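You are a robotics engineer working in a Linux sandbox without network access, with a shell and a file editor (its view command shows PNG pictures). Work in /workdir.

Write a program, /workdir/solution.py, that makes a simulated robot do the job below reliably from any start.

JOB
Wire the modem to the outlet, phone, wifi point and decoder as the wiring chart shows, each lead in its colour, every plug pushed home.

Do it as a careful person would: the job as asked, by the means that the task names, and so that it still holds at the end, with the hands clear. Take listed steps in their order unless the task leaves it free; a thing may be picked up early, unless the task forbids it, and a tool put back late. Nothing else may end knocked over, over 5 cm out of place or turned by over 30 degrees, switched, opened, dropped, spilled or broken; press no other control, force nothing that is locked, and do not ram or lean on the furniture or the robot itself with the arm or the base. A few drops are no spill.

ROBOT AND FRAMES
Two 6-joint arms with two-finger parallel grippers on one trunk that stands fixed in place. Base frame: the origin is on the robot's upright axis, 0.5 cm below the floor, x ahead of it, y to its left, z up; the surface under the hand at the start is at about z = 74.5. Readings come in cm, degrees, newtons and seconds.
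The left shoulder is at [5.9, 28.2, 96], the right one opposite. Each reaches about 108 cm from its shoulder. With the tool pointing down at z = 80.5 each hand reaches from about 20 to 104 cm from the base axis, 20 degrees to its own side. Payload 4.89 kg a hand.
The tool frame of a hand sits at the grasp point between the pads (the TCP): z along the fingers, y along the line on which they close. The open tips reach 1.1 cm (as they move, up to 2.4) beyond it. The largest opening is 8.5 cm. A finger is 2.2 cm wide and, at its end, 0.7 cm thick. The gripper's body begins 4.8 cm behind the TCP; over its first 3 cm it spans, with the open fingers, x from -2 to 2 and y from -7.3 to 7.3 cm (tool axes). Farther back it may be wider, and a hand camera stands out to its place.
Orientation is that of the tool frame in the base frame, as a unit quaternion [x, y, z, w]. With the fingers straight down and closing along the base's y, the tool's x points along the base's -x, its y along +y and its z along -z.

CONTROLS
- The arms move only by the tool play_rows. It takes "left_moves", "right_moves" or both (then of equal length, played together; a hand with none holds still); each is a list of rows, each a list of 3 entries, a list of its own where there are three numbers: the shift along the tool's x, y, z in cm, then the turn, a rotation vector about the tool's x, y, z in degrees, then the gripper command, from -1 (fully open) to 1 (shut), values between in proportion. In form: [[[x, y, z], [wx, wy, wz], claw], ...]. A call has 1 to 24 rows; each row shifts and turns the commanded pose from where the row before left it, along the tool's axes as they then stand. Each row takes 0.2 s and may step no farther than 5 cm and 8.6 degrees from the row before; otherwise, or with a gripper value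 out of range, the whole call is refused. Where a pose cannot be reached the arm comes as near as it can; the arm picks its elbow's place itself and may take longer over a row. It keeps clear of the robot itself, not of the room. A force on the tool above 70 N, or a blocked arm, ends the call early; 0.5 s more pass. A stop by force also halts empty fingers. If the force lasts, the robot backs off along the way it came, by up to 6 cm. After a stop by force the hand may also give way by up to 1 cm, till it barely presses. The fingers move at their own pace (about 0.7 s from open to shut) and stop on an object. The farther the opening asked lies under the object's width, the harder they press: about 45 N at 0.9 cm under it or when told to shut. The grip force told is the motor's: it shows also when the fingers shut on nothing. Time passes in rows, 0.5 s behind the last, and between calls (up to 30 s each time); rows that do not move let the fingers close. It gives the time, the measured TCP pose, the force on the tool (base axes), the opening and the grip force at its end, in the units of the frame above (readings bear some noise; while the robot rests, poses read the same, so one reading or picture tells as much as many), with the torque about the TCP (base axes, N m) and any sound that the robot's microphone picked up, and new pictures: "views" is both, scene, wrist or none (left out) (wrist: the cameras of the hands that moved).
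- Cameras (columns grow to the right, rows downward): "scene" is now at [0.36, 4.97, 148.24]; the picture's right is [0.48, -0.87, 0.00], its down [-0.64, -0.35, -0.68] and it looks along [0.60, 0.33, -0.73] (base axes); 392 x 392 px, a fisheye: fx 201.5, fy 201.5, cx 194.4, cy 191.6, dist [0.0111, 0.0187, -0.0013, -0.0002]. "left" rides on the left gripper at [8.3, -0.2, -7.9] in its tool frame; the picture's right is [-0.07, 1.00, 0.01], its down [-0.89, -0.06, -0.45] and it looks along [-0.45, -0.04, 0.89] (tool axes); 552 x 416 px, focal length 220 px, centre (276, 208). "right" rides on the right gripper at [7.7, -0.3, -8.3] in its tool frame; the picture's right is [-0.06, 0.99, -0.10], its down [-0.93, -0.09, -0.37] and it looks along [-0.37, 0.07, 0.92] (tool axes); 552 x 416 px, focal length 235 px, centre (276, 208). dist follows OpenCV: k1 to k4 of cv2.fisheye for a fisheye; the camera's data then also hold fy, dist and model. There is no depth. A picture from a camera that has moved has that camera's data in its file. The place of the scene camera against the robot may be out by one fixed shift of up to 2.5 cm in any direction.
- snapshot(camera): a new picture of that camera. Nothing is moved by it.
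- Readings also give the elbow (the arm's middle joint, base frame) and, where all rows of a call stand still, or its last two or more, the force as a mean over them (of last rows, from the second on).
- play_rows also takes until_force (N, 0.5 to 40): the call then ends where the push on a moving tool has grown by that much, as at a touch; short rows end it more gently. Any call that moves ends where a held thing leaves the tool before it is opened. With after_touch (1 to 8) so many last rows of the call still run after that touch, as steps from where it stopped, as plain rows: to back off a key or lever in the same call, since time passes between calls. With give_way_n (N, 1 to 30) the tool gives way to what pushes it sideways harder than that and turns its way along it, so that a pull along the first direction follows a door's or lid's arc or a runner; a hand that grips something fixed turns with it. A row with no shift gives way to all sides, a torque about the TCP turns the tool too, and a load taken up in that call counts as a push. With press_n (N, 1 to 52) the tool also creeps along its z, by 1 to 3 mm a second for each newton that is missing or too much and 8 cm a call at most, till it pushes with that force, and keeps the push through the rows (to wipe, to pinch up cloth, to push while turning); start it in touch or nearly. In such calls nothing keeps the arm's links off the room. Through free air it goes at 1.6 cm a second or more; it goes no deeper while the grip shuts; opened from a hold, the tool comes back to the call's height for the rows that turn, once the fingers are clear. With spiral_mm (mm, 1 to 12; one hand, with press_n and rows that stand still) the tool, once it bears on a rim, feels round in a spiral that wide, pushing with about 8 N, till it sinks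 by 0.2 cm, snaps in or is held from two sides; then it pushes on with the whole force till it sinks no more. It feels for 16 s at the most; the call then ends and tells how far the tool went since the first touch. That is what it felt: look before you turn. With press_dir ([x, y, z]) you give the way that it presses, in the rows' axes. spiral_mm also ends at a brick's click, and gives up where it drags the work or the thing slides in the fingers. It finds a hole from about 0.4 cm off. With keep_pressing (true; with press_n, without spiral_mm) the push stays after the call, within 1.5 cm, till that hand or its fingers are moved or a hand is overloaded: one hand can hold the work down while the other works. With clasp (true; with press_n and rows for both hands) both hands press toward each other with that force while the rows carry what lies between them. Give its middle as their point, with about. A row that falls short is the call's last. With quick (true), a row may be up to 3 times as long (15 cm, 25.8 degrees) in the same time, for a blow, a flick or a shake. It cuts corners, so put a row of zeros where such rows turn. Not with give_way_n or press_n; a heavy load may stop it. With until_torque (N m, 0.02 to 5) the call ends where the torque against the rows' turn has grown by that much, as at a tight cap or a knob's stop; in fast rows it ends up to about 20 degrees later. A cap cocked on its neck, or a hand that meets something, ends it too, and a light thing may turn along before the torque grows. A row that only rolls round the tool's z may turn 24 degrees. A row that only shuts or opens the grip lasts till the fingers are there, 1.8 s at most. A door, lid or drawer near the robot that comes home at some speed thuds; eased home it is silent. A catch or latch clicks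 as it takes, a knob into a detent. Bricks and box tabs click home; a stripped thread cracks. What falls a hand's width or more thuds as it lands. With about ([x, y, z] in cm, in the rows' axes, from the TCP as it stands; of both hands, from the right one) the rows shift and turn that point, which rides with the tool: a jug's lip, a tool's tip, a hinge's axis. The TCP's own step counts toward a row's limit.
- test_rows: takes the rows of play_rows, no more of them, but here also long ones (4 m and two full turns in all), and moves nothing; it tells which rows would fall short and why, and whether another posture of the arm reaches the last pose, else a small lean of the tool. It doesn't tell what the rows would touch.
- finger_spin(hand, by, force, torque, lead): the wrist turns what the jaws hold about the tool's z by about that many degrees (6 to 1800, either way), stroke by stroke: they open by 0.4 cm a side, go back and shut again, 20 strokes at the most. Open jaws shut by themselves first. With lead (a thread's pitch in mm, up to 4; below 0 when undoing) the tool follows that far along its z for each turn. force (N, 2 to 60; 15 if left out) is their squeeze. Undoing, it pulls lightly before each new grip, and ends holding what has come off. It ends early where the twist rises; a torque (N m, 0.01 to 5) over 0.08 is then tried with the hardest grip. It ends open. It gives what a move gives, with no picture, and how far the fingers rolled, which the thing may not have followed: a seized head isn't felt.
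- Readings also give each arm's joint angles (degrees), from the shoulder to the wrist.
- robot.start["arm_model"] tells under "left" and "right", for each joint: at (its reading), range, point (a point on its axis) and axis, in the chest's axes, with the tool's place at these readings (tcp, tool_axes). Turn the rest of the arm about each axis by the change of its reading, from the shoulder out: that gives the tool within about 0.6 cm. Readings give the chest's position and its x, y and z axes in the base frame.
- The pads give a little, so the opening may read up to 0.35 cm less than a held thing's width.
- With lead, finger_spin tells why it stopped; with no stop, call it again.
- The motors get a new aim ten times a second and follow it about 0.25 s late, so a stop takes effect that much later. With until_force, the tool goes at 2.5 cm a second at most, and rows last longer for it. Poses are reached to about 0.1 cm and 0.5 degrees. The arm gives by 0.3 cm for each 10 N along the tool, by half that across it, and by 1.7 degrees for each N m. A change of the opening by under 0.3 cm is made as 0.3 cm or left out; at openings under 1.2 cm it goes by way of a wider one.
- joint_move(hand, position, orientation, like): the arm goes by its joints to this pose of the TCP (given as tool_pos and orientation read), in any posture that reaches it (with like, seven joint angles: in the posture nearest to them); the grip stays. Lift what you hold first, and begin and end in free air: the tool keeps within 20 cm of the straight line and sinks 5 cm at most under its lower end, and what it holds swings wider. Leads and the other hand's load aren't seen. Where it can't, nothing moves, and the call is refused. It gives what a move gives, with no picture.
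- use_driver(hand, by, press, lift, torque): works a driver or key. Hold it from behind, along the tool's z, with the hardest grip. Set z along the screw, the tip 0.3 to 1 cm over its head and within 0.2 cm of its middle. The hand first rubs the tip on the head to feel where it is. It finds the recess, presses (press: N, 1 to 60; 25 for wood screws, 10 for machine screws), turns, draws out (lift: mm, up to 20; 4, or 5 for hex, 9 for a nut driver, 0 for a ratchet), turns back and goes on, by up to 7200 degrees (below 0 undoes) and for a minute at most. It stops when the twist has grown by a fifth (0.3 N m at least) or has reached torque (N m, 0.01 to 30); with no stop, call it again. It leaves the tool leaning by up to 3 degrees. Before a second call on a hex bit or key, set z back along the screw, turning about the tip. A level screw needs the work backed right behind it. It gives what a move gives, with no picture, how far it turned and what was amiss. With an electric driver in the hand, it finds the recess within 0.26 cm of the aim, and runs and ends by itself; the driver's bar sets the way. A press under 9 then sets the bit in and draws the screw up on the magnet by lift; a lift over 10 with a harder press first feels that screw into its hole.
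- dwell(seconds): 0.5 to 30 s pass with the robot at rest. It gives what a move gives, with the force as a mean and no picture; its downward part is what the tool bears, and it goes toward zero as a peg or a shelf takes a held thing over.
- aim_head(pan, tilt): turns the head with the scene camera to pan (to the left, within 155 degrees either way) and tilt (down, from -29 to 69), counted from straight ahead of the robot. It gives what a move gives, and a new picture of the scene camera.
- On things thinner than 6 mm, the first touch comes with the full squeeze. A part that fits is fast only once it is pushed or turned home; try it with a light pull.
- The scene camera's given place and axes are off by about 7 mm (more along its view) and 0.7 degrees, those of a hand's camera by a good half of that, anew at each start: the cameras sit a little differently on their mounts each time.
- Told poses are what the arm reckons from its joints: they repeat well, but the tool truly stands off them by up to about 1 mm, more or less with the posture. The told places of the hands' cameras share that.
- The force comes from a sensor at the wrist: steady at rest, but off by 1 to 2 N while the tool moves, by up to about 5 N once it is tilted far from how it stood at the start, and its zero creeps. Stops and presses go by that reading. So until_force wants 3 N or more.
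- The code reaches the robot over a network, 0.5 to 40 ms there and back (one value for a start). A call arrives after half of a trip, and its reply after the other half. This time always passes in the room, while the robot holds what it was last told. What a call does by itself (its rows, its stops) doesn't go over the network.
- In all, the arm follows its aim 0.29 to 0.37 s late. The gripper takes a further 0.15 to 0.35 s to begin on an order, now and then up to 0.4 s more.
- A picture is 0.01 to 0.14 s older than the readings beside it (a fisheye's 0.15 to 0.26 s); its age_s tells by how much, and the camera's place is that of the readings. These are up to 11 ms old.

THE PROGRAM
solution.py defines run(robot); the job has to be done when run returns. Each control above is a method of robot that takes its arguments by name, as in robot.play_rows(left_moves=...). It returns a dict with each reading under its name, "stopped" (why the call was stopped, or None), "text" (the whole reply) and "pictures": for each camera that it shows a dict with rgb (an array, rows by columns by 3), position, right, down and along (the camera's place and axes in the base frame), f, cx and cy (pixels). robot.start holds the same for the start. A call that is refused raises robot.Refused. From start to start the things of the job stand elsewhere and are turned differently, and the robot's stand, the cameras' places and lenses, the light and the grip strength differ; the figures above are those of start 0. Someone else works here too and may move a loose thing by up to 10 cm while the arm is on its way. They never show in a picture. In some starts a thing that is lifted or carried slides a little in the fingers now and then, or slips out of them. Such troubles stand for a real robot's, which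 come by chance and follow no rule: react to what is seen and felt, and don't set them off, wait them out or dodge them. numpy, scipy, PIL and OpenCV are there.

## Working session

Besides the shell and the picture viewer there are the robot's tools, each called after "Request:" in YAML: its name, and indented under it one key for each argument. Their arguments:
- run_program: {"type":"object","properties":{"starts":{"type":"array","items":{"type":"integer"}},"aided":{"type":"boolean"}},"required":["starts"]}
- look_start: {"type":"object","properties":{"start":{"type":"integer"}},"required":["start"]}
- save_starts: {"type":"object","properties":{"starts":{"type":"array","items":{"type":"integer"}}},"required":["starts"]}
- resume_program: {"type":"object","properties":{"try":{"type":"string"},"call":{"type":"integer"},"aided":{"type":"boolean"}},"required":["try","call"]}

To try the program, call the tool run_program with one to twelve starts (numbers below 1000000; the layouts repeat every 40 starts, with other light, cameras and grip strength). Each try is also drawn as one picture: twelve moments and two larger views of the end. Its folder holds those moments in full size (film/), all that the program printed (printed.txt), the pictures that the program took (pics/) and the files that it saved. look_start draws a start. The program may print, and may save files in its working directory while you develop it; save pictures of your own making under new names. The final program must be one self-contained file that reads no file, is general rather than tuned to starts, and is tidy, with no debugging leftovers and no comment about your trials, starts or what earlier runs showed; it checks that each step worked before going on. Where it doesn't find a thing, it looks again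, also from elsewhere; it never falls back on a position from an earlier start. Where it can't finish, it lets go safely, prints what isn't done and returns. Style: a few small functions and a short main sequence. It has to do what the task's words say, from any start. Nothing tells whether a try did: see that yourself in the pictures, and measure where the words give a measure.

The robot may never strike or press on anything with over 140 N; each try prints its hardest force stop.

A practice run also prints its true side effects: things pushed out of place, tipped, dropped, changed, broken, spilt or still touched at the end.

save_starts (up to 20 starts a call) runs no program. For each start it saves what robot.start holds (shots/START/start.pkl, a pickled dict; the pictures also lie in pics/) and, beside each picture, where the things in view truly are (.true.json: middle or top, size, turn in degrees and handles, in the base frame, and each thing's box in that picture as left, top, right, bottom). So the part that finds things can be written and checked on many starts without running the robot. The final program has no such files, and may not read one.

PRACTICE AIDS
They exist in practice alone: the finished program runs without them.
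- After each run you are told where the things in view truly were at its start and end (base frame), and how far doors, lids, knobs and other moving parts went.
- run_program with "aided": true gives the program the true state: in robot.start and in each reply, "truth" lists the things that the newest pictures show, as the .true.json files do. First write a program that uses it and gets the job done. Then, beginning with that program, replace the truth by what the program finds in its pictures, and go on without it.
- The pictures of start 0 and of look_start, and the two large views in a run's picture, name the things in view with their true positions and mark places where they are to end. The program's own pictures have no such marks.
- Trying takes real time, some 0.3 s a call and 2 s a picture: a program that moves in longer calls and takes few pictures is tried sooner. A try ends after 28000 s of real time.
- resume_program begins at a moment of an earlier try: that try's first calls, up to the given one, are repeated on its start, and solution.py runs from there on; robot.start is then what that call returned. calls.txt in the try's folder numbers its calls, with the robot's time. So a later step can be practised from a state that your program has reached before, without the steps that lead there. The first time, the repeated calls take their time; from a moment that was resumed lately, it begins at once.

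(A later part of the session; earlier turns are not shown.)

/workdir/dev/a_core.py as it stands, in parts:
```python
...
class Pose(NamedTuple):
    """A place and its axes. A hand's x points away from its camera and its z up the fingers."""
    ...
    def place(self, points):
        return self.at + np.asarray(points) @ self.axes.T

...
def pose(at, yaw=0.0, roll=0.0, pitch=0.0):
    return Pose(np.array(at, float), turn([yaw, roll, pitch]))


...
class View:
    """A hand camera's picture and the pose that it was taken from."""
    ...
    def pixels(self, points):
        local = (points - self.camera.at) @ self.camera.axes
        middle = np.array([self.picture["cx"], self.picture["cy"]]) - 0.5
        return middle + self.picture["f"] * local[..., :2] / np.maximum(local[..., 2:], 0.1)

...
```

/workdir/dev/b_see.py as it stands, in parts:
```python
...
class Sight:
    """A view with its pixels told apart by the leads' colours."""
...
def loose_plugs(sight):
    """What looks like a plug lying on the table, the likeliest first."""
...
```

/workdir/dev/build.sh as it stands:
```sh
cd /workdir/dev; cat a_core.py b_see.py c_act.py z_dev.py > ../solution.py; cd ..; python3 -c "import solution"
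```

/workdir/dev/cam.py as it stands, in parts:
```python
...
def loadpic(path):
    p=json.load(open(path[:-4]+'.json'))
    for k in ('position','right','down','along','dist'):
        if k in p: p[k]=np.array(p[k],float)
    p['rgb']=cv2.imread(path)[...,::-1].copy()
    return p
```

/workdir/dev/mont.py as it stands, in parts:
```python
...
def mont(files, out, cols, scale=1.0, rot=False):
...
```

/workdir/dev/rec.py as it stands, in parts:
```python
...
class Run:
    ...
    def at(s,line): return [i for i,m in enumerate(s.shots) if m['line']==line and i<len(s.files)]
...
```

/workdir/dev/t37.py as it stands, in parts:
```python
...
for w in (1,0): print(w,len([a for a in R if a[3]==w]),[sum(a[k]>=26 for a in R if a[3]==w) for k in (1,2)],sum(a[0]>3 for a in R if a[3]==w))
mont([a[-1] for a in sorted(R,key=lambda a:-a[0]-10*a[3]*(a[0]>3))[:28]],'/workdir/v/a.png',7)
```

Request:
run_program:
  starts: [100,101,102,103,104,105,106,107,108,109,110,111]

```text
start 100: the program ran to its end; ended at 848 s after 358 calls; force stops 0; side effects: none; picture: runs/023_start100/film.png
truly, at the start (base frame, cm): grey lead middle [54.3, -26.4, 74.1]; grey plug middle [65.0, -13.6, 74.3], turned -61.0 degrees; grey plug middle [70.1, -28.8, 74.3], turned -77.0 degrees; green lead middle [60.3, 1.2, 74.1]; green plug middle [67.9, -7.6, 74.3], turned 172.0 degrees; green plug middle [65.8, -9.3, 74.4], turned 159.0 degrees; blue lead middle [59.2, -19.2, 73.9]; blue plug middle [55.0, -5.1, 74.3], turned 8.0 degrees; blue plug middle [59.1, -4.5, 74.3], turned 11.0 degrees; yellow lead middle [61.9, 13.1, 73.9]; yellow plug middle [63.6, -1.9, 74.3], turned -156.0 degrees; yellow plug middle [69.5, 0.7, 74.3], turned -165.0 degrees
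truly, at the end (base frame, cm): grey lead middle [66.8, 15.2, 75.7]; grey plug middle [75.0, 30.0, 77.1], turned -87.0 degrees; grey plug middle [76.2, 0.7, 77.1], turned -89.0 degrees; green lead middle [65.6, 5.7, 75.5]; blue lead middle [68.3, -25.1, 75.6]; blue plug middle [77.7, -41.9, 77.1], turned -89.0 degrees; yellow lead middle [62.8, -19.4, 75.4]; yellow plug middle [77.2, -26.9, 77.1], turned -88.0 degrees
All eight plugs are home.

start 101: the program ran to its end; ended at 710 s after 294 calls; force stops 0; side effects: none; picture: runs/023_start101/film.png
truly, at the start (base frame, cm): grey lead middle [67.6, 0.7, 74.5]; grey plug middle [72.7, 13.3, 74.4], turned -30.0 degrees; grey plug middle [74.7, 13.9, 74.4], turned -21.0 degrees; green lead middle [49.6, 38.6, 74.0]; green plug middle [51.9, 24.1, 74.4], turned -162.0 degrees; green plug middle [58.6, 26.5, 74.4], turned -143.0 degrees; blue lead middle [75.1, -4.7, 74.0]; blue plug middle [62.8, 3.4, 74.4], turned 48.0 degrees; blue plug middle [65.8, 6.7, 74.4], turned 48.0 degrees; yellow lead middle [59.2, 45.8, 74.0]; yellow plug middle [63.1, 31.5, 74.4], turned -153.0 degrees; yellow plug middle [69.7, 35.0, 74.4], turned -141.0 degrees
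truly, at the end (base frame, cm): grey lead middle [65.3, 47.9, 76.1]; grey plug middle [69.5, 61.1, 77.2], turned -76.0 degrees; green lead middle [61.9, 35.2, 75.4]; green plug middle [77.6, 28.6, 77.2], turned -76.0 degrees; blue lead middle [71.8, 5.2, 75.4]; blue plug middle [78.6, 24.6, 77.2], turned -76.0 degrees; yellow lead middle [67.8, 10.0, 75.4]; yellow plug middle [83.3, 5.8, 77.2], turned -76.0 degrees; yellow plug middle [79.6, 20.7, 77.2], turned -76.0 degrees
All eight plugs are home.

start 102: the program ran to its end; ended at 819 s after 338 calls; force stops 0; side effects: none; picture: runs/023_start102/film.png
truly, at the start (base frame, cm): grey lead middle [72.3, -18.6, 75.1]; grey plug middle [61.3, -4.3, 75.5], turned 29.0 degrees; grey plug middle [87.6, -8.7, 75.5], turned -50.0 degrees; green lead middle [57.9, 28.2, 75.1]; green plug middle [54.9, 13.4, 75.5], turned 178.0 degrees; green plug middle [60.1, 14.4, 75.5], turned 172.0 degrees; blue lead middle [56.0, -7.5, 75.3]; blue plug middle [62.5, 6.4, 75.5], turned -22.0 degrees; blue plug middle [59.9, 4.7, 75.5], turned -9.0 degrees; yellow lead middle [73.2, 16.7, 75.1]; yellow plug middle [78.4, 3.1, 75.5], turned -146.0 degrees; yellow plug middle [81.9, 5.1, 75.5], turned -151.0 degrees
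truly, at the end (base frame, cm): grey lead middle [72.3, 23.8, 76.7]; grey plug middle [82.3, 38.8, 78.2], turned 91.0 degrees; grey plug middle [82.8, 9.2, 78.2], turned 90.0 degrees; green lead middle [69.0, 15.0, 76.4]; green plug middle [82.8, 5.3, 78.2], turned -90.0 degrees; green plug middle [82.6, 24.8, 78.2], turned -89.0 degrees; blue lead middle [74.3, -16.0, 76.6]; blue plug middle [83.1, -33.1, 78.2], turned -90.0 degrees; yellow lead middle [69.0, -9.8, 76.4]; yellow plug middle [83.1, -18.1, 78.2], turned -89.0 degrees
All eight plugs are home.

start 103: the program ran to its end; ended at 874 s after 364 calls; force stops 0; side effects: none; picture: runs/023_start103/film.png
truly, at the start (base frame, cm): grey lead middle [73.0, 19.3, 75.2]; grey plug middle [63.9, 25.7, 75.2], turned 68.0 degrees; grey plug middle [62.5, 28.8, 75.5], turned 3.0 degrees; green lead middle [58.0, 46.1, 74.9]; green plug middle [56.1, 31.5, 75.2], turned 180.0 degrees; green plug middle [60.3, 31.7, 75.2], turned -177.0 degrees; blue lead middle [76.8, 7.5, 74.8]; blue plug middle [64.7, 16.0, 75.2], turned 46.0 degrees; blue plug middle [67.8, 19.1, 75.2], turned 46.0 degrees; yellow lead middle [67.4, 41.9, 74.9]; yellow plug middle [76.0, 30.0, 75.2], turned -137.0 degrees; yellow plug middle [79.2, 33.1, 75.2], turned -134.0 degrees
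truly, at the end (base frame, cm): grey lead middle [70.3, 47.5, 77.0]; grey plug middle [74.3, 64.7, 77.9], turned -75.0 degrees; grey plug middle [81.8, 36.3, 78.0], turned -78.0 degrees; green lead middle [67.0, 38.7, 76.1]; green plug middle [82.8, 32.4, 77.9], turned -76.0 degrees; green plug middle [77.9, 51.2, 77.9], turned -75.0 degrees; blue lead middle [77.3, 8.9, 76.0]; blue plug middle [83.8, 28.5, 77.9], turned -75.0 degrees; yellow lead middle [73.2, 13.9, 76.1]; yellow plug middle [84.9, 24.6, 77.9], turned -75.0 degrees
All eight plugs are home.

start 104: the program ran to its end; ended at 761 s after 331 calls; force stops 0; side effects: none; picture: runs/023_start104/film.png
truly, at the start (base frame, cm): grey lead middle [76.6, -34.4, 73.6]; grey plug middle [69.6, -21.4, 74.0], turned 34.0 degrees; grey plug middle [77.1, -20.4, 74.0], turned 44.0 degrees; green lead middle [67.1, 10.8, 73.8]; green plug middle [55.0, 2.3, 74.0], turned 122.0 degrees; green plug middle [59.9, -2.0, 74.0], turned 146.0 degrees; blue lead middle [53.8, -40.6, 73.6]; blue plug middle [55.6, -25.8, 74.0], turned -21.0 degrees; blue plug middle [62.9, -28.6, 74.0], turned -25.0 degrees; yellow lead middle [68.5, -0.4, 73.6]; yellow plug middle [66.9, -14.4, 74.0], turned -178.0 degrees; yellow plug middle [69.1, -15.3, 74.0], turned 175.0 degrees
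truly, at the end (base frame, cm): grey lead middle [68.7, 9.9, 75.0]; grey plug middle [81.5, 23.4, 76.7], turned -92.0 degrees; green lead middle [67.0, 0.4, 74.7]; green plug middle [81.0, 9.4, 76.7], turned -92.0 degrees; blue lead middle [68.1, -30.8, 74.9]; blue plug middle [78.5, -48.5, 76.7], turned -93.0 degrees; yellow lead middle [65.6, -24.7, 74.9]; yellow plug middle [79.2, -33.5, 76.7], turned -92.0 degrees; yellow plug middle [79.9, -18.0, 76.7], turned -92.0 degrees
All eight plugs are home.

start 105: the program ran to its end; ended at 1091 s after 408 calls; force stops 0; side effects: none; picture: runs/023_start105/film.png
truly, at the start (base frame, cm): grey lead middle [72.5, -29.2, 74.1]; grey plug middle [81.2, -17.9, 74.3], turned -49.0 degrees; grey plug middle [78.0, -16.1, 74.2], turned -13.0 degrees; green lead middle [66.9, 12.4, 73.8]; green plug middle [60.8, -1.5, 74.2], turned 166.0 degrees; green plug middle [73.6, -2.3, 74.2], turned -173.0 degrees; blue lead middle [73.7, -25.8, 74.0]; blue plug middle [62.8, -15.6, 74.2], turned 39.0 degrees; blue plug middle [66.6, -13.1, 74.2], turned 40.0 degrees; yellow lead middle [71.5, 28.1, 73.8]; yellow plug middle [74.6, 13.3, 74.2], turned -175.0 degrees; yellow plug middle [79.8, 17.7, 74.2], turned 176.0 degrees
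truly, at the end (base frame, cm): grey lead middle [73.5, 18.2, 75.6]; grey plug middle [83.9, 5.2, 77.0], turned -89.0 degrees; grey plug middle [82.1, 34.4, 77.0], turned -84.0 degrees; green lead middle [69.9, 9.2, 75.0]; green plug middle [83.0, 20.4, 77.0], turned -86.0 degrees; blue lead middle [76.6, -20.8, 75.4]; blue plug middle [86.3, -37.4, 77.0], turned -87.0 degrees; yellow lead middle [76.3, -15.5, 75.1]; yellow plug middle [85.5, -22.5, 77.0], turned -87.0 degrees
All eight plugs are home.

start 106: the program ran to its end; ended at 822 s after 367 calls; force stops 0; side effects: none; picture: runs/023_start106/film.png
truly, at the start (base frame, cm): grey lead middle [77.5, -29.9, 75.0]; grey plug middle [72.9, -16.0, 75.4], turned 19.0 degrees; grey plug middle [77.3, -15.3, 75.4], turned 14.0 degrees; green lead middle [48.9, 15.1, 75.0]; green plug middle [53.3, 0.2, 75.4], turned -145.0 degrees; green plug middle [61.7, 6.9, 75.4], turned -140.0 degrees; blue lead middle [55.3, -27.3, 75.0]; blue plug middle [63.4, -13.7, 75.4], turned -39.0 degrees; blue plug middle [69.0, -22.2, 75.4], turned -46.0 degrees; yellow lead middle [72.5, 20.5, 75.0]; yellow plug middle [63.7, 9.2, 75.4], turned 158.0 degrees; yellow plug middle [69.5, 5.3, 75.4], turned 161.0 degrees
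truly, at the end (base frame, cm): grey lead middle [67.1, 16.8, 76.6]; grey plug middle [78.2, 31.6, 78.1], turned -85.0 degrees; green lead middle [66.9, 4.8, 76.4]; blue lead middle [71.2, -23.7, 76.3]; blue plug middle [83.6, -40.2, 78.1], turned -86.0 degrees; yellow lead middle [69.7, -12.5, 77.1]; yellow plug middle [82.5, -25.2, 78.2], turned 94.0 degrees
All eight plugs are home.

start 107: the program ran to its end; ended at 889 s after 393 calls; force stops 0; side effects: none; picture: runs/023_start107/film.png
truly, at the start (base frame, cm): grey lead middle [74.3, -31.8, 75.1]; grey plug middle [76.7, -16.0, 75.5], turned -14.0 degrees; grey plug middle [83.5, -21.6, 75.5], turned -17.0 degrees; green lead middle [64.8, 1.9, 75.2]; green plug middle [62.1, -12.8, 75.5], turned 175.0 degrees; green plug middle [66.1, -12.0, 75.5], turned 173.0 degrees; blue lead middle [53.5, -34.4, 75.1]; blue plug middle [60.9, -21.0, 75.7], turned -8.0 degrees; blue plug middle [62.6, -25.3, 75.5], turned -17.0 degrees; yellow lead middle [79.1, 3.6, 75.1]; yellow plug middle [75.3, -10.6, 75.5], turned 178.0 degrees; yellow plug middle [78.0, -10.5, 75.5], turned 159.0 degrees
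truly, at the end (base frame, cm): grey lead middle [75.0, 6.5, 76.6]; grey plug middle [89.3, 19.4, 78.2], turned -98.0 degrees; green lead middle [73.8, -2.1, 76.4]; blue lead middle [70.5, -32.4, 76.5]; blue plug middle [83.8, -17.7, 78.2], turned -98.0 degrees; blue plug middle [78.5, -51.8, 78.2], turned -99.0 degrees; yellow lead middle [68.3, -26.8, 76.5]; yellow plug middle [80.9, -36.9, 78.2], turned -99.0 degrees; yellow plug middle [83.2, -21.6, 78.2], turned -99.0 degrees
All eight plugs are home.

start 108: the program ran to its end; ended at 2561 s after 984 calls; force stops 0; side effects: none; picture: runs/023_start108/film.png
truly, at the start (base frame, cm): grey lead middle [64.5, -37.4, 75.1]; grey plug middle [66.7, -21.3, 75.2], turned 23.0 degrees; grey plug middle [67.1, -28.1, 75.0], turned 23.0 degrees; green lead middle [58.7, 3.6, 74.7]; green plug middle [52.6, -9.4, 75.0], turned 174.0 degrees; green plug middle [62.3, -11.8, 75.0], turned -172.0 degrees; blue lead middle [55.7, -28.6, 74.7]; blue plug middle [51.1, -15.3, 75.0], turned 7.0 degrees; blue plug middle [56.0, -13.5, 75.0], turned 3.0 degrees; yellow lead middle [77.1, 6.7, 74.7]; yellow plug middle [64.8, -1.6, 75.0], turned 134.0 degrees; yellow plug middle [70.6, -7.0, 75.0], turned 142.0 degrees
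truly, at the end (base frame, cm): grey lead middle [68.9, 2.5, 76.0]; grey plug middle [84.8, 14.7, 77.8], turned -101.0 degrees; grey plug middle [78.0, -13.9, 77.8], turned -105.0 degrees; green lead middle [65.9, -5.2, 76.2]; green plug middle [77.0, -17.7, 77.8], turned -105.0 degrees; green plug middle [81.5, 1.1, 77.8], turned -101.0 degrees; blue lead middle [61.0, -35.6, 75.9]; blue plug middle [76.1, -21.7, 77.8], turned -103.0 degrees; blue plug middle [67.8, -55.1, 77.8], turned -106.0 degrees; yellow lead middle [57.8, -30.2, 75.8]; yellow plug middle [75.1, -25.5, 77.8], turned 77.0 degrees; yellow plug middle [58.4, -49.6, 75.1], turned 8.0 degrees
Not plugged in: decoder

start 109: the program ran to its end; ended at 763 s after 339 calls; force stops 0; side effects: none; picture: runs/023_start109/film.png
truly, at the start (base frame, cm): grey lead middle [67.0, -20.9, 73.9]; grey plug middle [65.8, -6.2, 74.2], turned -12.0 degrees; grey plug middle [76.5, -8.1, 74.2], turned -27.0 degrees; green lead middle [66.7, 12.1, 74.0]; green plug middle [59.6, -0.6, 74.2], turned 160.0 degrees; green plug middle [63.7, -2.3, 74.2], turned 159.0 degrees; blue lead middle [47.0, -18.5, 73.9]; blue plug middle [52.9, -5.0, 74.2], turned -31.0 degrees; blue plug middle [57.8, -8.3, 74.2], turned -34.0 degrees; yellow lead middle [69.5, 14.4, 74.3]; yellow plug middle [73.5, -0.5, 74.3], turned -159.0 degrees; yellow plug middle [78.1, 3.6, 74.2], turned -167.0 degrees
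truly, at the end (base frame, cm): grey lead middle [71.1, 10.9, 75.2]; grey plug middle [86.5, 22.5, 77.0], turned -101.0 degrees; green lead middle [69.3, 2.2, 75.4]; blue lead middle [63.4, -28.4, 75.2]; blue plug middle [78.2, -14.1, 77.0], turned -102.0 degrees; blue plug middle [70.5, -47.7, 77.0], turned -104.0 degrees; yellow lead middle [61.9, -22.5, 75.3]; yellow plug middle [73.9, -33.0, 77.0], turned -103.0 degrees; yellow plug middle [77.3, -18.0, 77.0], turned -103.0 degrees
All eight plugs are home.

start 110: the program ran to its end; ended at 1031 s after 412 calls; force stops 0; side effects: none; picture: runs/023_start110/film.png
truly, at the start (base frame, cm): grey lead middle [63.8, -30.5, 75.3]; grey plug middle [65.2, -15.0, 75.6], turned -12.0 degrees; grey plug middle [72.2, -18.9, 75.6], turned -16.0 degrees; green lead middle [51.7, 9.1, 75.3]; green plug middle [44.5, -4.7, 75.6], turned 173.0 degrees; green plug middle [54.8, -5.3, 75.6], turned 172.0 degrees; blue lead middle [56.2, -23.2, 75.3]; blue plug middle [54.6, -9.9, 75.6], turned -18.0 degrees; blue plug middle [59.2, -7.9, 75.6], turned -4.0 degrees; yellow lead middle [69.7, 15.4, 75.3]; yellow plug middle [65.6, 1.1, 75.6], turned 161.0 degrees; yellow plug middle [69.2, 2.0, 75.6], turned 149.0 degrees
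truly, at the end (base frame, cm): grey lead middle [66.7, 3.1, 79.8]; grey plug middle [76.8, 21.8, 78.3], turned -95.0 degrees; green lead middle [60.5, -0.2, 76.5]; green plug middle [75.3, 7.9, 78.3], turned -96.0 degrees; blue lead middle [59.5, -32.3, 77.1]; blue plug middle [68.0, -49.6, 78.3], turned 83.0 degrees; yellow lead middle [58.0, -23.1, 77.2]; yellow plug middle [71.9, -19.2, 78.3], turned 83.0 degrees; yellow plug middle [70.0, -34.7, 78.3], turned 83.0 degrees
All eight plugs are home.

start 111: the program ran to its end; ended at 901 s after 356 calls; force stops 0; side effects: none; picture: runs/023_start111/film.png
truly, at the start (base frame, cm): grey lead middle [79.4, -20.9, 74.9]; grey plug middle [68.5, -10.9, 75.3], turned 36.0 degrees; grey plug middle [75.1, -6.4, 75.3], turned 29.0 degrees; green lead middle [61.4, 3.3, 74.9]; green plug middle [57.1, -9.9, 75.3], turned 172.0 degrees; green plug middle [60.4, -11.8, 75.3], turned 175.0 degrees; blue lead middle [67.2, -27.5, 74.9]; blue plug middle [55.8, -16.3, 75.3], turned 37.0 degrees; blue plug middle [66.5, -12.8, 75.3], turned 32.0 degrees; yellow lead middle [77.9, 22.2, 74.9]; yellow plug middle [75.6, 8.8, 75.3], turned -171.0 degrees; yellow plug middle [81.0, 7.1, 75.3], turned -163.0 degrees
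truly, at the end (base frame, cm): grey lead middle [74.3, 9.6, 76.1]; grey plug middle [87.0, 24.0, 78.0], turned -90.0 degrees; green lead middle [72.7, 0.8, 76.2]; green plug middle [86.7, 10.1, 78.0], turned -91.0 degrees; blue lead middle [74.4, -30.2, 75.9]; blue plug middle [84.9, -47.8, 78.0], turned -94.0 degrees; yellow lead middle [78.1, -20.4, 76.6]; yellow plug middle [85.5, -32.9, 78.0], turned -93.0 degrees
All eight plugs are home.
```

View /workdir/runs/023_start108/film.png

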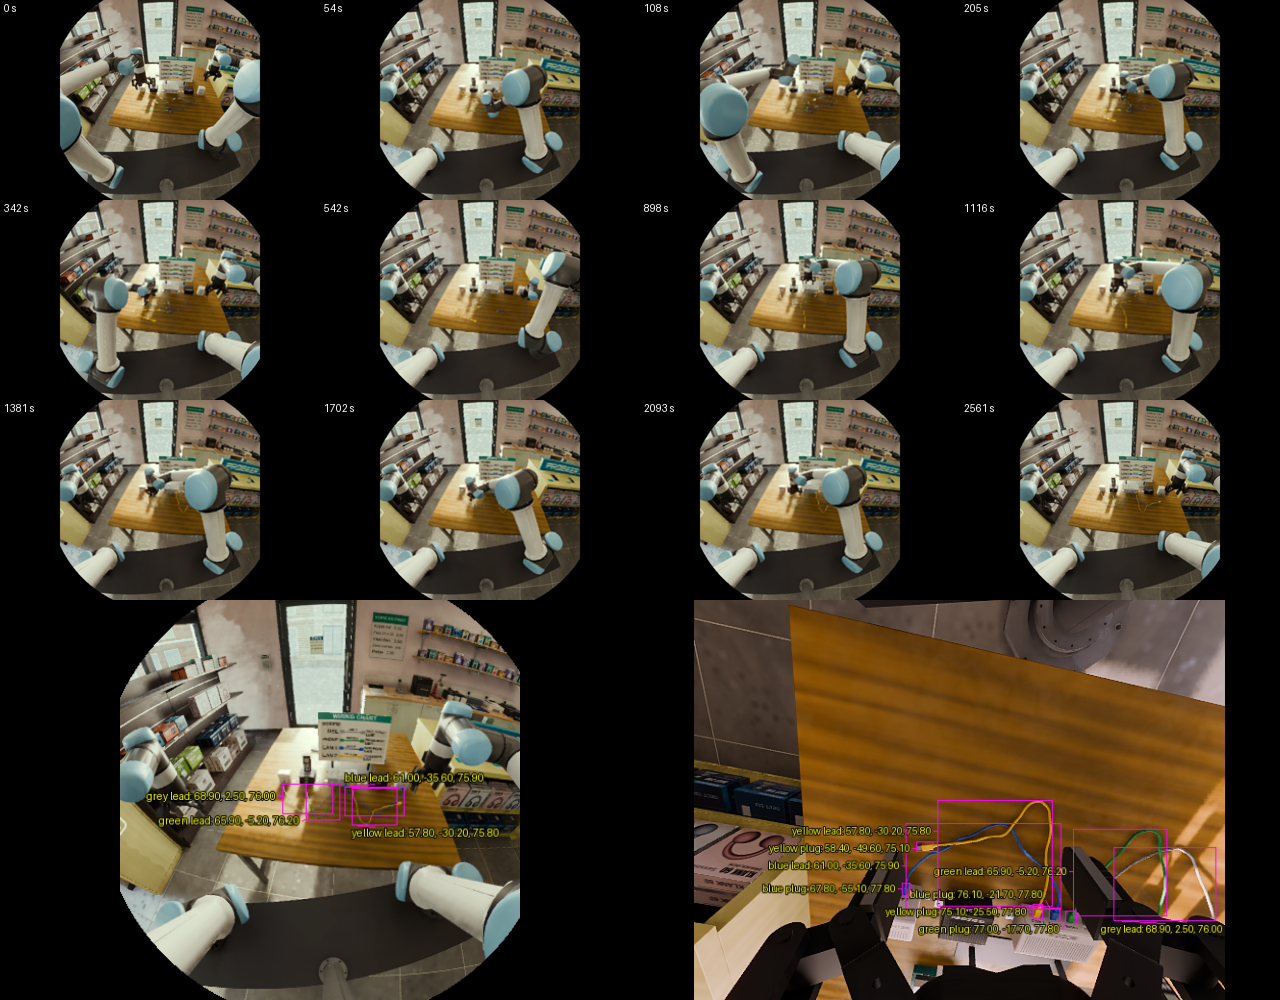

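View /workdir/runs/023_start110/film.png

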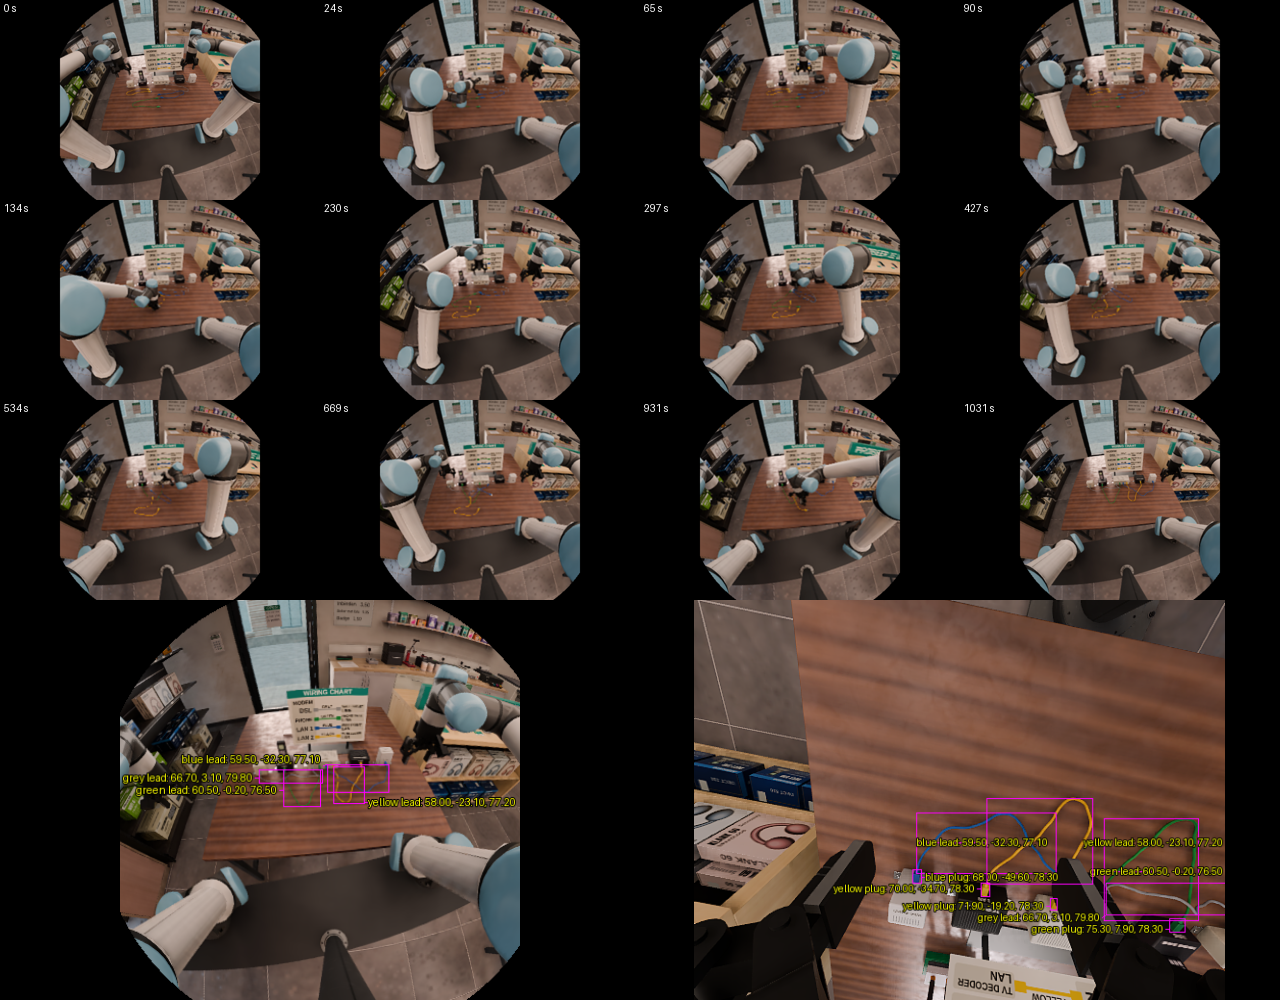

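```bash
cd /workdir; ls runs/023_start108; ls runs/023_start108/pics | wc -l; ls runs/023_start108/pics | tail -5; cat dev/z_dev.py; cat dev/s.sh
```

```text
calls.txt
film
film.png
pics
printed.txt
solution.py
524
991_right.png
993_right.json
993_right.png
995_right.json
995_right.png


# ---- development only ----
import pickle, traceback
np.set_printoptions(suppress=True,precision=2,linewidth=200)
LOG=[]; SHOTS=[]; TRUTH=[]; PICS=[]; NAMES=list(LEAD_COLOURS)
def fmt(x):
    if isinstance(x,Plug):
        t=[(np.linalg.norm(p.at-x.pose.at),p) for n,p in TRUTH if n==NAMES[x.colour]]
        e=''
        if t:
            d,p=min(t,key=lambda a:a[0]); e='(ok)' if d<.25 and p.axes[:,0]@x.pose.axes[:,0]>.995 else f'(true {fmt(p)})' if d<2 else '(FALSE)'
        return f'{NAMES[x.colour]}:{x.score:.2f}@{fmt(x.pose)}{e}'
    if isinstance(x,Pose):
        return ','.join(f'{v:.2f}' for v in x.at)+'/'+','.join(f'{v:.0f}' for v in angles_of(x.axes))
    if isinstance(x,Arm):
        return f"{fmt(x.hand)} F{x.force.round().astype(int)} op{x.opening} {x.reply.get('heard') or ''} {str(x.reply['stopped'] or '')[:90]}"
    return f'{x:.2f}' if isinstance(x,(float,np.floating)) else str(x)
def log(*a): LOG.append(' '.join(map(fmt,a)))
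def log_move(arm,goal,moved,options):
    if (not moved and not options) or (moved and np.linalg.norm(arm.hand.at-goal.at)>.6): log('  SHORT',goal,arm)
def _look(self):
    r=self.robot.snapshot(camera=self.name); p=r['pictures'][self.name]
    TRUTH[:]=[(t['name'].split()[0],self.frame.then(pose(t['centre'],t['yaw']+90,0,t['tilt']-90))) for t in r.get('truth',[]) if t['name'].endswith('plug')]
    SHOTS.append(dict(arm=self.name,frame=tuple(self.frame),err=tuple(self.mount_error),hand=tuple(self.hand),opening=self.opening,truth=[(n,tuple(q)) for n,q in TRUTH],line=len(LOG),home=set(B.home) if BENCH else set(),t=r.get('t')))
    return View(p,self.frame,self.mount_error)
Arm.look=_look
def truth_held(arm):
    arm.look()
    return min((arm.hand.inverse().then(p) for n,p in TRUTH),key=lambda p:np.linalg.norm(p.at),default=None)
HELD=[None]
def log_held(h): HELD[0]=h
def log_picture(sights,plug,cord,grasp,R=12):
    v=sights[0].view; g=plan_view(plug.pose.place((12-R)*X),R,R/150,.6)[::-1,::-1]
    im=v.sample(v.rgb,g)[...,::-1].copy(); px=lambda p:tuple(int(round(c)) for c in ((g[0,0]-p)/R*150)[1::-1])
    for c in cord: cv2.circle(im,px(c.at),1,(255,0,255),-1)
    cv2.line(im,px(plug.pose.at),px(plug.pose.place([2.3,0,0])),(0,0,255))
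    if grasp:
        for s in (-1,1): cv2.polylines(im,[np.int32([px(grasp.hand.place([x,s*(grasp.opening/2+y),-TIP])) for x,y in ((-1.1,0),(1.1,0),(1.1,.7),(-1.1,.7))])],True,(255,255,0))
    cv2.putText(im,f'{len(PICS)} {NAMES[plug.colour]} {plug.score:.2f}',(3,14),0,.5,(255,255,255)); PICS.append(im); log('  picture',len(PICS)-1)
def log_end(arms,bench):
    global BENCH,B; BENCH=(bench.scale,bench.sockets); B=bench
def verdict():
    """last true sighting of each socket"""
    out={}
    for m in SHOTS:
        l=LOG[m['line']] if m['line']<len(LOG) else ''
        for c,ends in enumerate(WIRING):
            for e in ends:
                if l.startswith(f'  socket {e} '):
                    d=[p[0]-B.sockets[e] for n,p in m['truth'] if n==NAMES[c]]; d=[x[0] for x in d if abs(x[1:]).max()<.4 and x[0]>-3]
                    out[e]=round(float(d[0]),2) if d else None
    return {e:out.get(e) for e in B.sockets if out.get(e) is None or out[e]<-1.45}
_run=run; BENCH=None
def run(robot):
    try: _run(robot)
    except Exception: print(traceback.format_exc()[-700:])
    if BENCH: print('truly',*[k+(f'={v}' if v else '') for k,v in verdict().items()] or '-','tries',sum(l.startswith('TRY') for l in LOG))
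    open('log.txt','w').write('\n'.join(LOG)+'\n'); pickle.dump((SHOTS,BENCH),open('shots.pkl','wb'))
    if PICS:
        P=PICS+[PICS[0]*0]*(-len(PICS)%5); cv2.imwrite('grasps.jpg',np.vstack([np.hstack(P[i:i+5]) for i in range(0,len(P),5)]))
python3 /workdir/dev/show.py "$@" | sed -E 's/\(true[^)]*\)//; s/ [0-9.]+\/[0-9.]+ #/ #/; s/ (p|28|40):[0-9.]+ (28:[0-9.]+ )?(40:[0-9.]+ )?SNAP/ SNAP/g; s/ +stopped in row [0-9]+ \([a-z ]*\)://' | cut -c1-${W:-190}
```

```bash
cd /workdir; cp solution.py dev/final_023.py; sh dev/build.sh; cat dev/rec.py; cat dev/t15.py | head -60
```

```text
"""recorded runs"""
import pickle,glob,sys,re,os
sys.path.insert(0,'/workdir'); sys.path.insert(0,'/workdir/dev')
src=''.join(open('/workdir/dev/'+f).read() for f in ('a_core.py','b_see.py','c_act.py','z_dev.py')); exec(src)
from cam import loadpic
from mont import mont
class Run:
    def __init__(s,name):
        s.dir=d='/workdir/runs/'+name; s.name=name
        s.shots,b=pickle.load(open(d+'/shots.pkl','rb')); s.bench=Bench(*b) if b else None
        s.files=sorted([f for f in glob.glob(d+'/pics/*.png') if not os.path.basename(f).startswith('000')],key=lambda f:int(os.path.basename(f).split('_')[0]))
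        s.log=open(d+'/log.txt').read().split('\n')
    def view(s,i):
        m=s.shots[i]; return View(loadpic(s.files[i]),Pose(*m['frame']),Pose(*m['err']))
    def truth(s,i): return [(n,Pose(*p)) for n,p in s.shots[i]['truth']]
    def at(s,line): return [i for i,m in enumerate(s.shots) if m['line']==line and i<len(s.files)]
    def lines(s,key): return [i for i,l in enumerate(s.log) if l.startswith(key)]
def parse(t):
    m=re.search(r'(\w+):([\d.-]+)@([^/]+)/([-\d,]+)',t); return Plug(float(m[2]),pose(eval(m[3]),*eval(m[4])),NAMES.index(m[1]))
def runs(pat): return [Run(os.path.basename(d)) for d in sorted(glob.glob('/workdir/runs/'+pat)) if os.path.exists(d+'/shots.pkl')]
def fake_arms(r):
    class R: start=pickle.load(open('/workdir/shots/0/start.pkl','rb'))
    out=[]
    for n,s in(('left',1),('right',-1)):
        a=Arm.__new__(Arm); a.robot,a.name,a.side=R,n,s
        i=max(i for i,m in enumerate(r.shots[:len(r.files)]) if m['arm']==n); m=r.shots[i]; a.frame=Pose(*m['frame']); a.camera=Pose(*m['hand']).inverse().then(r.view(i).camera); out.append(a)
    return out
"""survey detection statistics on recorded runs: python3 t15.py pattern stride [patch]"""
from rec import *
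from multiprocessing import Pool
cv2.setNumThreads(1)
if len(sys.argv)>3: exec(open(sys.argv[3]).read())
def job(a):
    name,i=a; r=Run(name); v=r.view(i); r.bench.home=r.shots[i].get('home',set()); T=r.truth(i); F=[p for p in loose_plugs(Sight(v,r.bench)) if r.bench.clears(p.pose.at,.3)]
    used=set(); TP=[];FP=[]
    for n,p in T:
        flat=v.camera.at+(p.at-v.camera.at)*(v.camera.at[2]-.67)/(v.camera.at[2]-p.at[2])
        m=[j for j,(sc,q,c) in enumerate(F) if NAMES[c]==n and np.linalg.norm((q.at-flat)[:2])<1.2]
        used|=set(m); px=v.pixels(p.place([[-3,0,0],[2.5,0,0]]))
        if p.at[2]>3 or (px<[8,8]).any() or (px>[544,235]).any() or abs(p.at-v.camera.at)[:2].max()>21: continue
        TP.append((F[m[0]].score if m else 0,name,i,n,p.at))
    FP=[(p.score,name,i,NAMES[p.colour],p.pose.at) for j,p in enumerate(F) if j not in used]
    return TP,FP
J=[(r.name,i) for r in runs(sys.argv[1]) for l in r.lines('  survey')[:30] for i in r.at(l)[-1:]][::int(sys.argv[2])]
R=Pool(2).map(job,J); TP=sum((r[0] for r in R),[]); FP=sum((r[1] for r in R),[])
for n in NAMES:
    t=[x[0] for x in TP if x[3]==n]; f=np.array([x[0] for x in FP if x[3]==n])
    print(n,len(t),np.percentile(t,[2,5,10,25,50]),'false',[(f>k).sum().item() for k in (.5,.6,.7,.8)],len(J))
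pickle.dump((TP,FP),open('/tmp/tpfp.pkl','wb'))
```

Request:
run_program:
  starts: [108]
  aided: true

```text
start 108: the program ran to its end; ended at 919 s after 372 calls; force stops 0; side effects: none; picture: runs/024_start108/film.png
truly, at the start (base frame, cm): grey lead middle [64.5, -37.4, 75.1]; grey plug middle [66.7, -21.3, 75.2], turned 23.0 degrees; grey plug middle [67.1, -28.1, 75.0], turned 23.0 degrees; green lead middle [58.7, 3.6, 74.7]; green plug middle [52.6, -9.4, 75.0], turned 174.0 degrees; green plug middle [62.3, -11.8, 75.0], turned -172.0 degrees; blue lead middle [55.7, -28.6, 74.7]; blue plug middle [51.1, -15.3, 75.0], turned 7.0 degrees; blue plug middle [56.0, -13.5, 75.0], turned 3.0 degrees; yellow lead middle [77.1, 6.7, 74.7]; yellow plug middle [64.8, -1.6, 75.0], turned 134.0 degrees; yellow plug middle [70.6, -7.0, 75.0], turned 142.0 degrees
truly, at the end (base frame, cm): grey lead middle [69.5, 3.9, 75.9]; grey plug middle [84.8, 14.8, 77.8], turned -102.0 degrees; green lead middle [65.8, -6.2, 76.0]; green plug middle [77.0, -17.8, 77.8], turned -104.0 degrees; blue lead middle [66.9, -36.3, 75.6]; blue plug middle [76.1, -21.6, 77.8], turned 76.0 degrees; blue plug middle [67.8, -55.2, 77.8], turned -104.0 degrees; yellow lead middle [59.7, -30.1, 75.9]; yellow plug middle [71.5, -40.6, 77.8], turned -104.0 degrees; yellow plug middle [75.1, -25.5, 77.8], turned -103.0 degrees
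All eight plugs are home.
truly - tries 14
```

```bash
cd /workdir/dev; cat > t38.py <<'E'
from rec import *
r=Run('024_start108'); d='/workdir/runs/023_start108'
files=sorted([f for f in glob.glob(d+'/pics/*.png') if not os.path.basename(f).startswith('000')],key=lambda f:int(os.path.basename(f).split('_')[0]))
M={m['arm']:m for m in r.shots}
def view(f):
    m=M['left' if 'left' in f else 'right']; return View(loadpic(f),Pose(*m['frame']),Pose(*m['err']))
end=Pose(*M['right']['frame']).place([58.4,-49.6,75.1])
if __name__=='__main__':
    print(end,len(files))
    print(' '.join(f"{i}:{'LR'['right' in f]}{view(f).camera.at[0]:.0f},{view(f).camera.at[1]:.0f},{view(f).camera.at[2]:.0f}" for i,f in enumerate(files) if i>55))
E
python3 t38.py
```

```text
[-11.56 -33.35   0.69] 259
56:R-29,13,30 57:R-16,14,21 58:R-17,22,21 59:R-29,10,30 60:R-15,18,30 61:R-29,-0,30 62:R-30,11,21 63:R-23,14,21 64:R-29,17,30 65:R-16,16,21 66:R-19,23,21 67:L-16,26,29 68:L-16,12,29 69:L-28,13,29 70:R-16,14,21 71:R-17,22,21 72:R-15,10,29 73:L-15,28,29 74:L-28,10,29 75:R-16,14,21 76:R-17,22,21 77:R-16,17,30 78:R-16,14,21 79:R-17,22,21 80:R-16,14,31 81:L-16,31,28 82:R-15,3,29 83:R-28,18,30 84:R-17,15,21 85:R-18,23,21 86:R-16,10,31 87:L-16,33,30 88:L-28,13,30 89:R-24,23,21 90:R-21,15,21 91:R-16,14,29 92:R-28,16,30 93:R-22,23,21 94:R-21,15,21 95:R-16,10,30 96:R-27,10,31 97:L-15,31,30 98:R-14,25,21 99:R-21,29,21 100:R-22,-10,27 101:R-22,-2,27 102:R-29,-6,27 103:L-15,32,30 104:L-15,43,29 105:L-15,17,30 106:L-29,30,30 107:R-18,16,21 108:R-16,23,21 109:R-16,13,31 110:L-16,28,29 111:L-28,14,29 112:R-16,14,21 113:R-17,22,21 114:R-6,-45,25 115:R-6,-35,25 116:R-6,2,25 117:R-6,-8,25 118:R-6,6,25 119:R-6,-4,25 120:R-6,10,25 121:R-6,0,25 122:R-6,14,25 123:R-6,4,25 124:R-6,30,25 125:R-6,20,25 126:L-6,27,25 127:L-6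,37,25 128:L-16,11,29 129:L-15,27,29 130:R-16,2,30 131:R-29,12,30 132:R-16,14,21 133:R-17,22,21 134:R-15,17,30 135:L-16,28,29 136:L-28,11,30 137:R-16,14,21 138:R-18,22,21 139:R-16,13,31 140:L-16,31,30 141:L-29,12,30 142:R-16,14,21 143:R-18,22,21 144:R-15,12,30 145:L-16,29,30 146:L-28,12,30 147:R-16,14,21 148:R-17,22,21 149:R-15,17,30 150:L-15,32,29 151:L-29,14,30 152:R-26,23,21 153:R-23,15,21 154:R-29,14,30 155:R-16,14,21 156:R-18,22,21 157:R-15,18,30 158:L-16,32,29 159:L-28,14,30 160:R-16,14,21 161:R-17,22,21 162:R-16,16,29 163:R-28,17,31 164:R-16,14,21 165:R-17,22,21 166:L-15,18,29 167:L-15,27,29 168:L-28,16,29 169:R-25,23,21 170:R-24,16,21 171:R-15,14,29 172:R-29,28,29 173:R-28,10,31 174:R-16,14,21 175:R-18,22,21 176:R-15,10,29 177:L-15,26,30 178:L-29,17,29 179:R-25,24,21 180:R-24,16,21 181:R-15,16,31 182:L-16,27,29 183:L-28,11,29 184:R-25,23,21 185:R-23,15,21 186:R-6,-45,26 187:R-6,-35,25 188:R-6,2,26 189:R-6,-7,25 190:R-6,7,25 191:R-6,-4,25 192:R-6,10,25 193:R-6,0,25 194:R-6,14,25 195:R-6,4,25 196:R-6,30,25 197:R-6,20,25 198:L-6,27,25 199:L-6,37,25 200:L-15,16,30 201:L-28,14,29 202:R-25,23,21 203:R-23,15,21 204:R-28,17,29 205:R-25,23,21 206:R-23,16,21 207:R-29,16,30 208:R-25,23,21 209:R-24,16,21 210:R-28,14,30 211:R-25,23,21 212:R-23,15,21 213:R-16,16,30 214:L-16,29,29 215:L-29,10,29 216:R-25,23,21 217:R-24,15,21 218:R-28,26,30 219:L-14,36,20 220:L-15,44,20 221:R-23,-10,27 222:R-22,-2,27 223:R-29,-6,27 224:L-15,46,29 225:L-15,31,29 226:L-28,32,30 227:L-28,49,29 228:R-25,24,21 229:R-23,16,21 230:L-15,42,30 231:L-16,31,30 232:L-28,33,29 233:L-29,47,30 234:L-14,12,30 235:R-16,14,21 236:R-17,22,21 237:R-16,18,30 238:L-16,32,30 239:L-29,13,30 240:R-25,23,21 241:R-24,15,21 242:R-29,15,31 243:R-25,23,21 244:R-23,16,21 245:L-16,27,30 246:L-16,12,29 247:L-28,10,30 248:R-14,25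,21 249:R-21,29,21 250:R-22,-10,27 251:R-22,-2,27 252:R-29,-6,27 253:L-15,32,30 254:L-15,13,29 255:L-16,48,30 256:L-28,32,29 257:R-25,24,21 258:R-23,16,21
```

```bash
cd /workdir/dev; cat > t39.py <<'E'
from t38 import *
r.bench.home=set(r.bench.sockets)-{'decoder'}
I=[]
for i in (56,57,58,89,100,101,102,140,152):
    v=view(files[i]); s=Sight(v,r.bench); im=v.rgb[...,::-1].copy()
    for p in loose_plugs(s):
        if p.colour==3 and p.score>.45:
            a,b=v.pixels(p.pose.place([[0,0,0],[2.3,0,0]])).astype(int); cv2.line(im,a,b,(255,0,255)); cv2.putText(im,f'{p.score:.2f}',a+[5,-12],0,.4,(255,255,0))
    cv2.putText(im,str(i),(3,14),0,.5,(255,255,255)); I.append(im)
mont(I,'/workdir/v/a.png',3)
E
python3 t39.py
```

```text
(no output)
```

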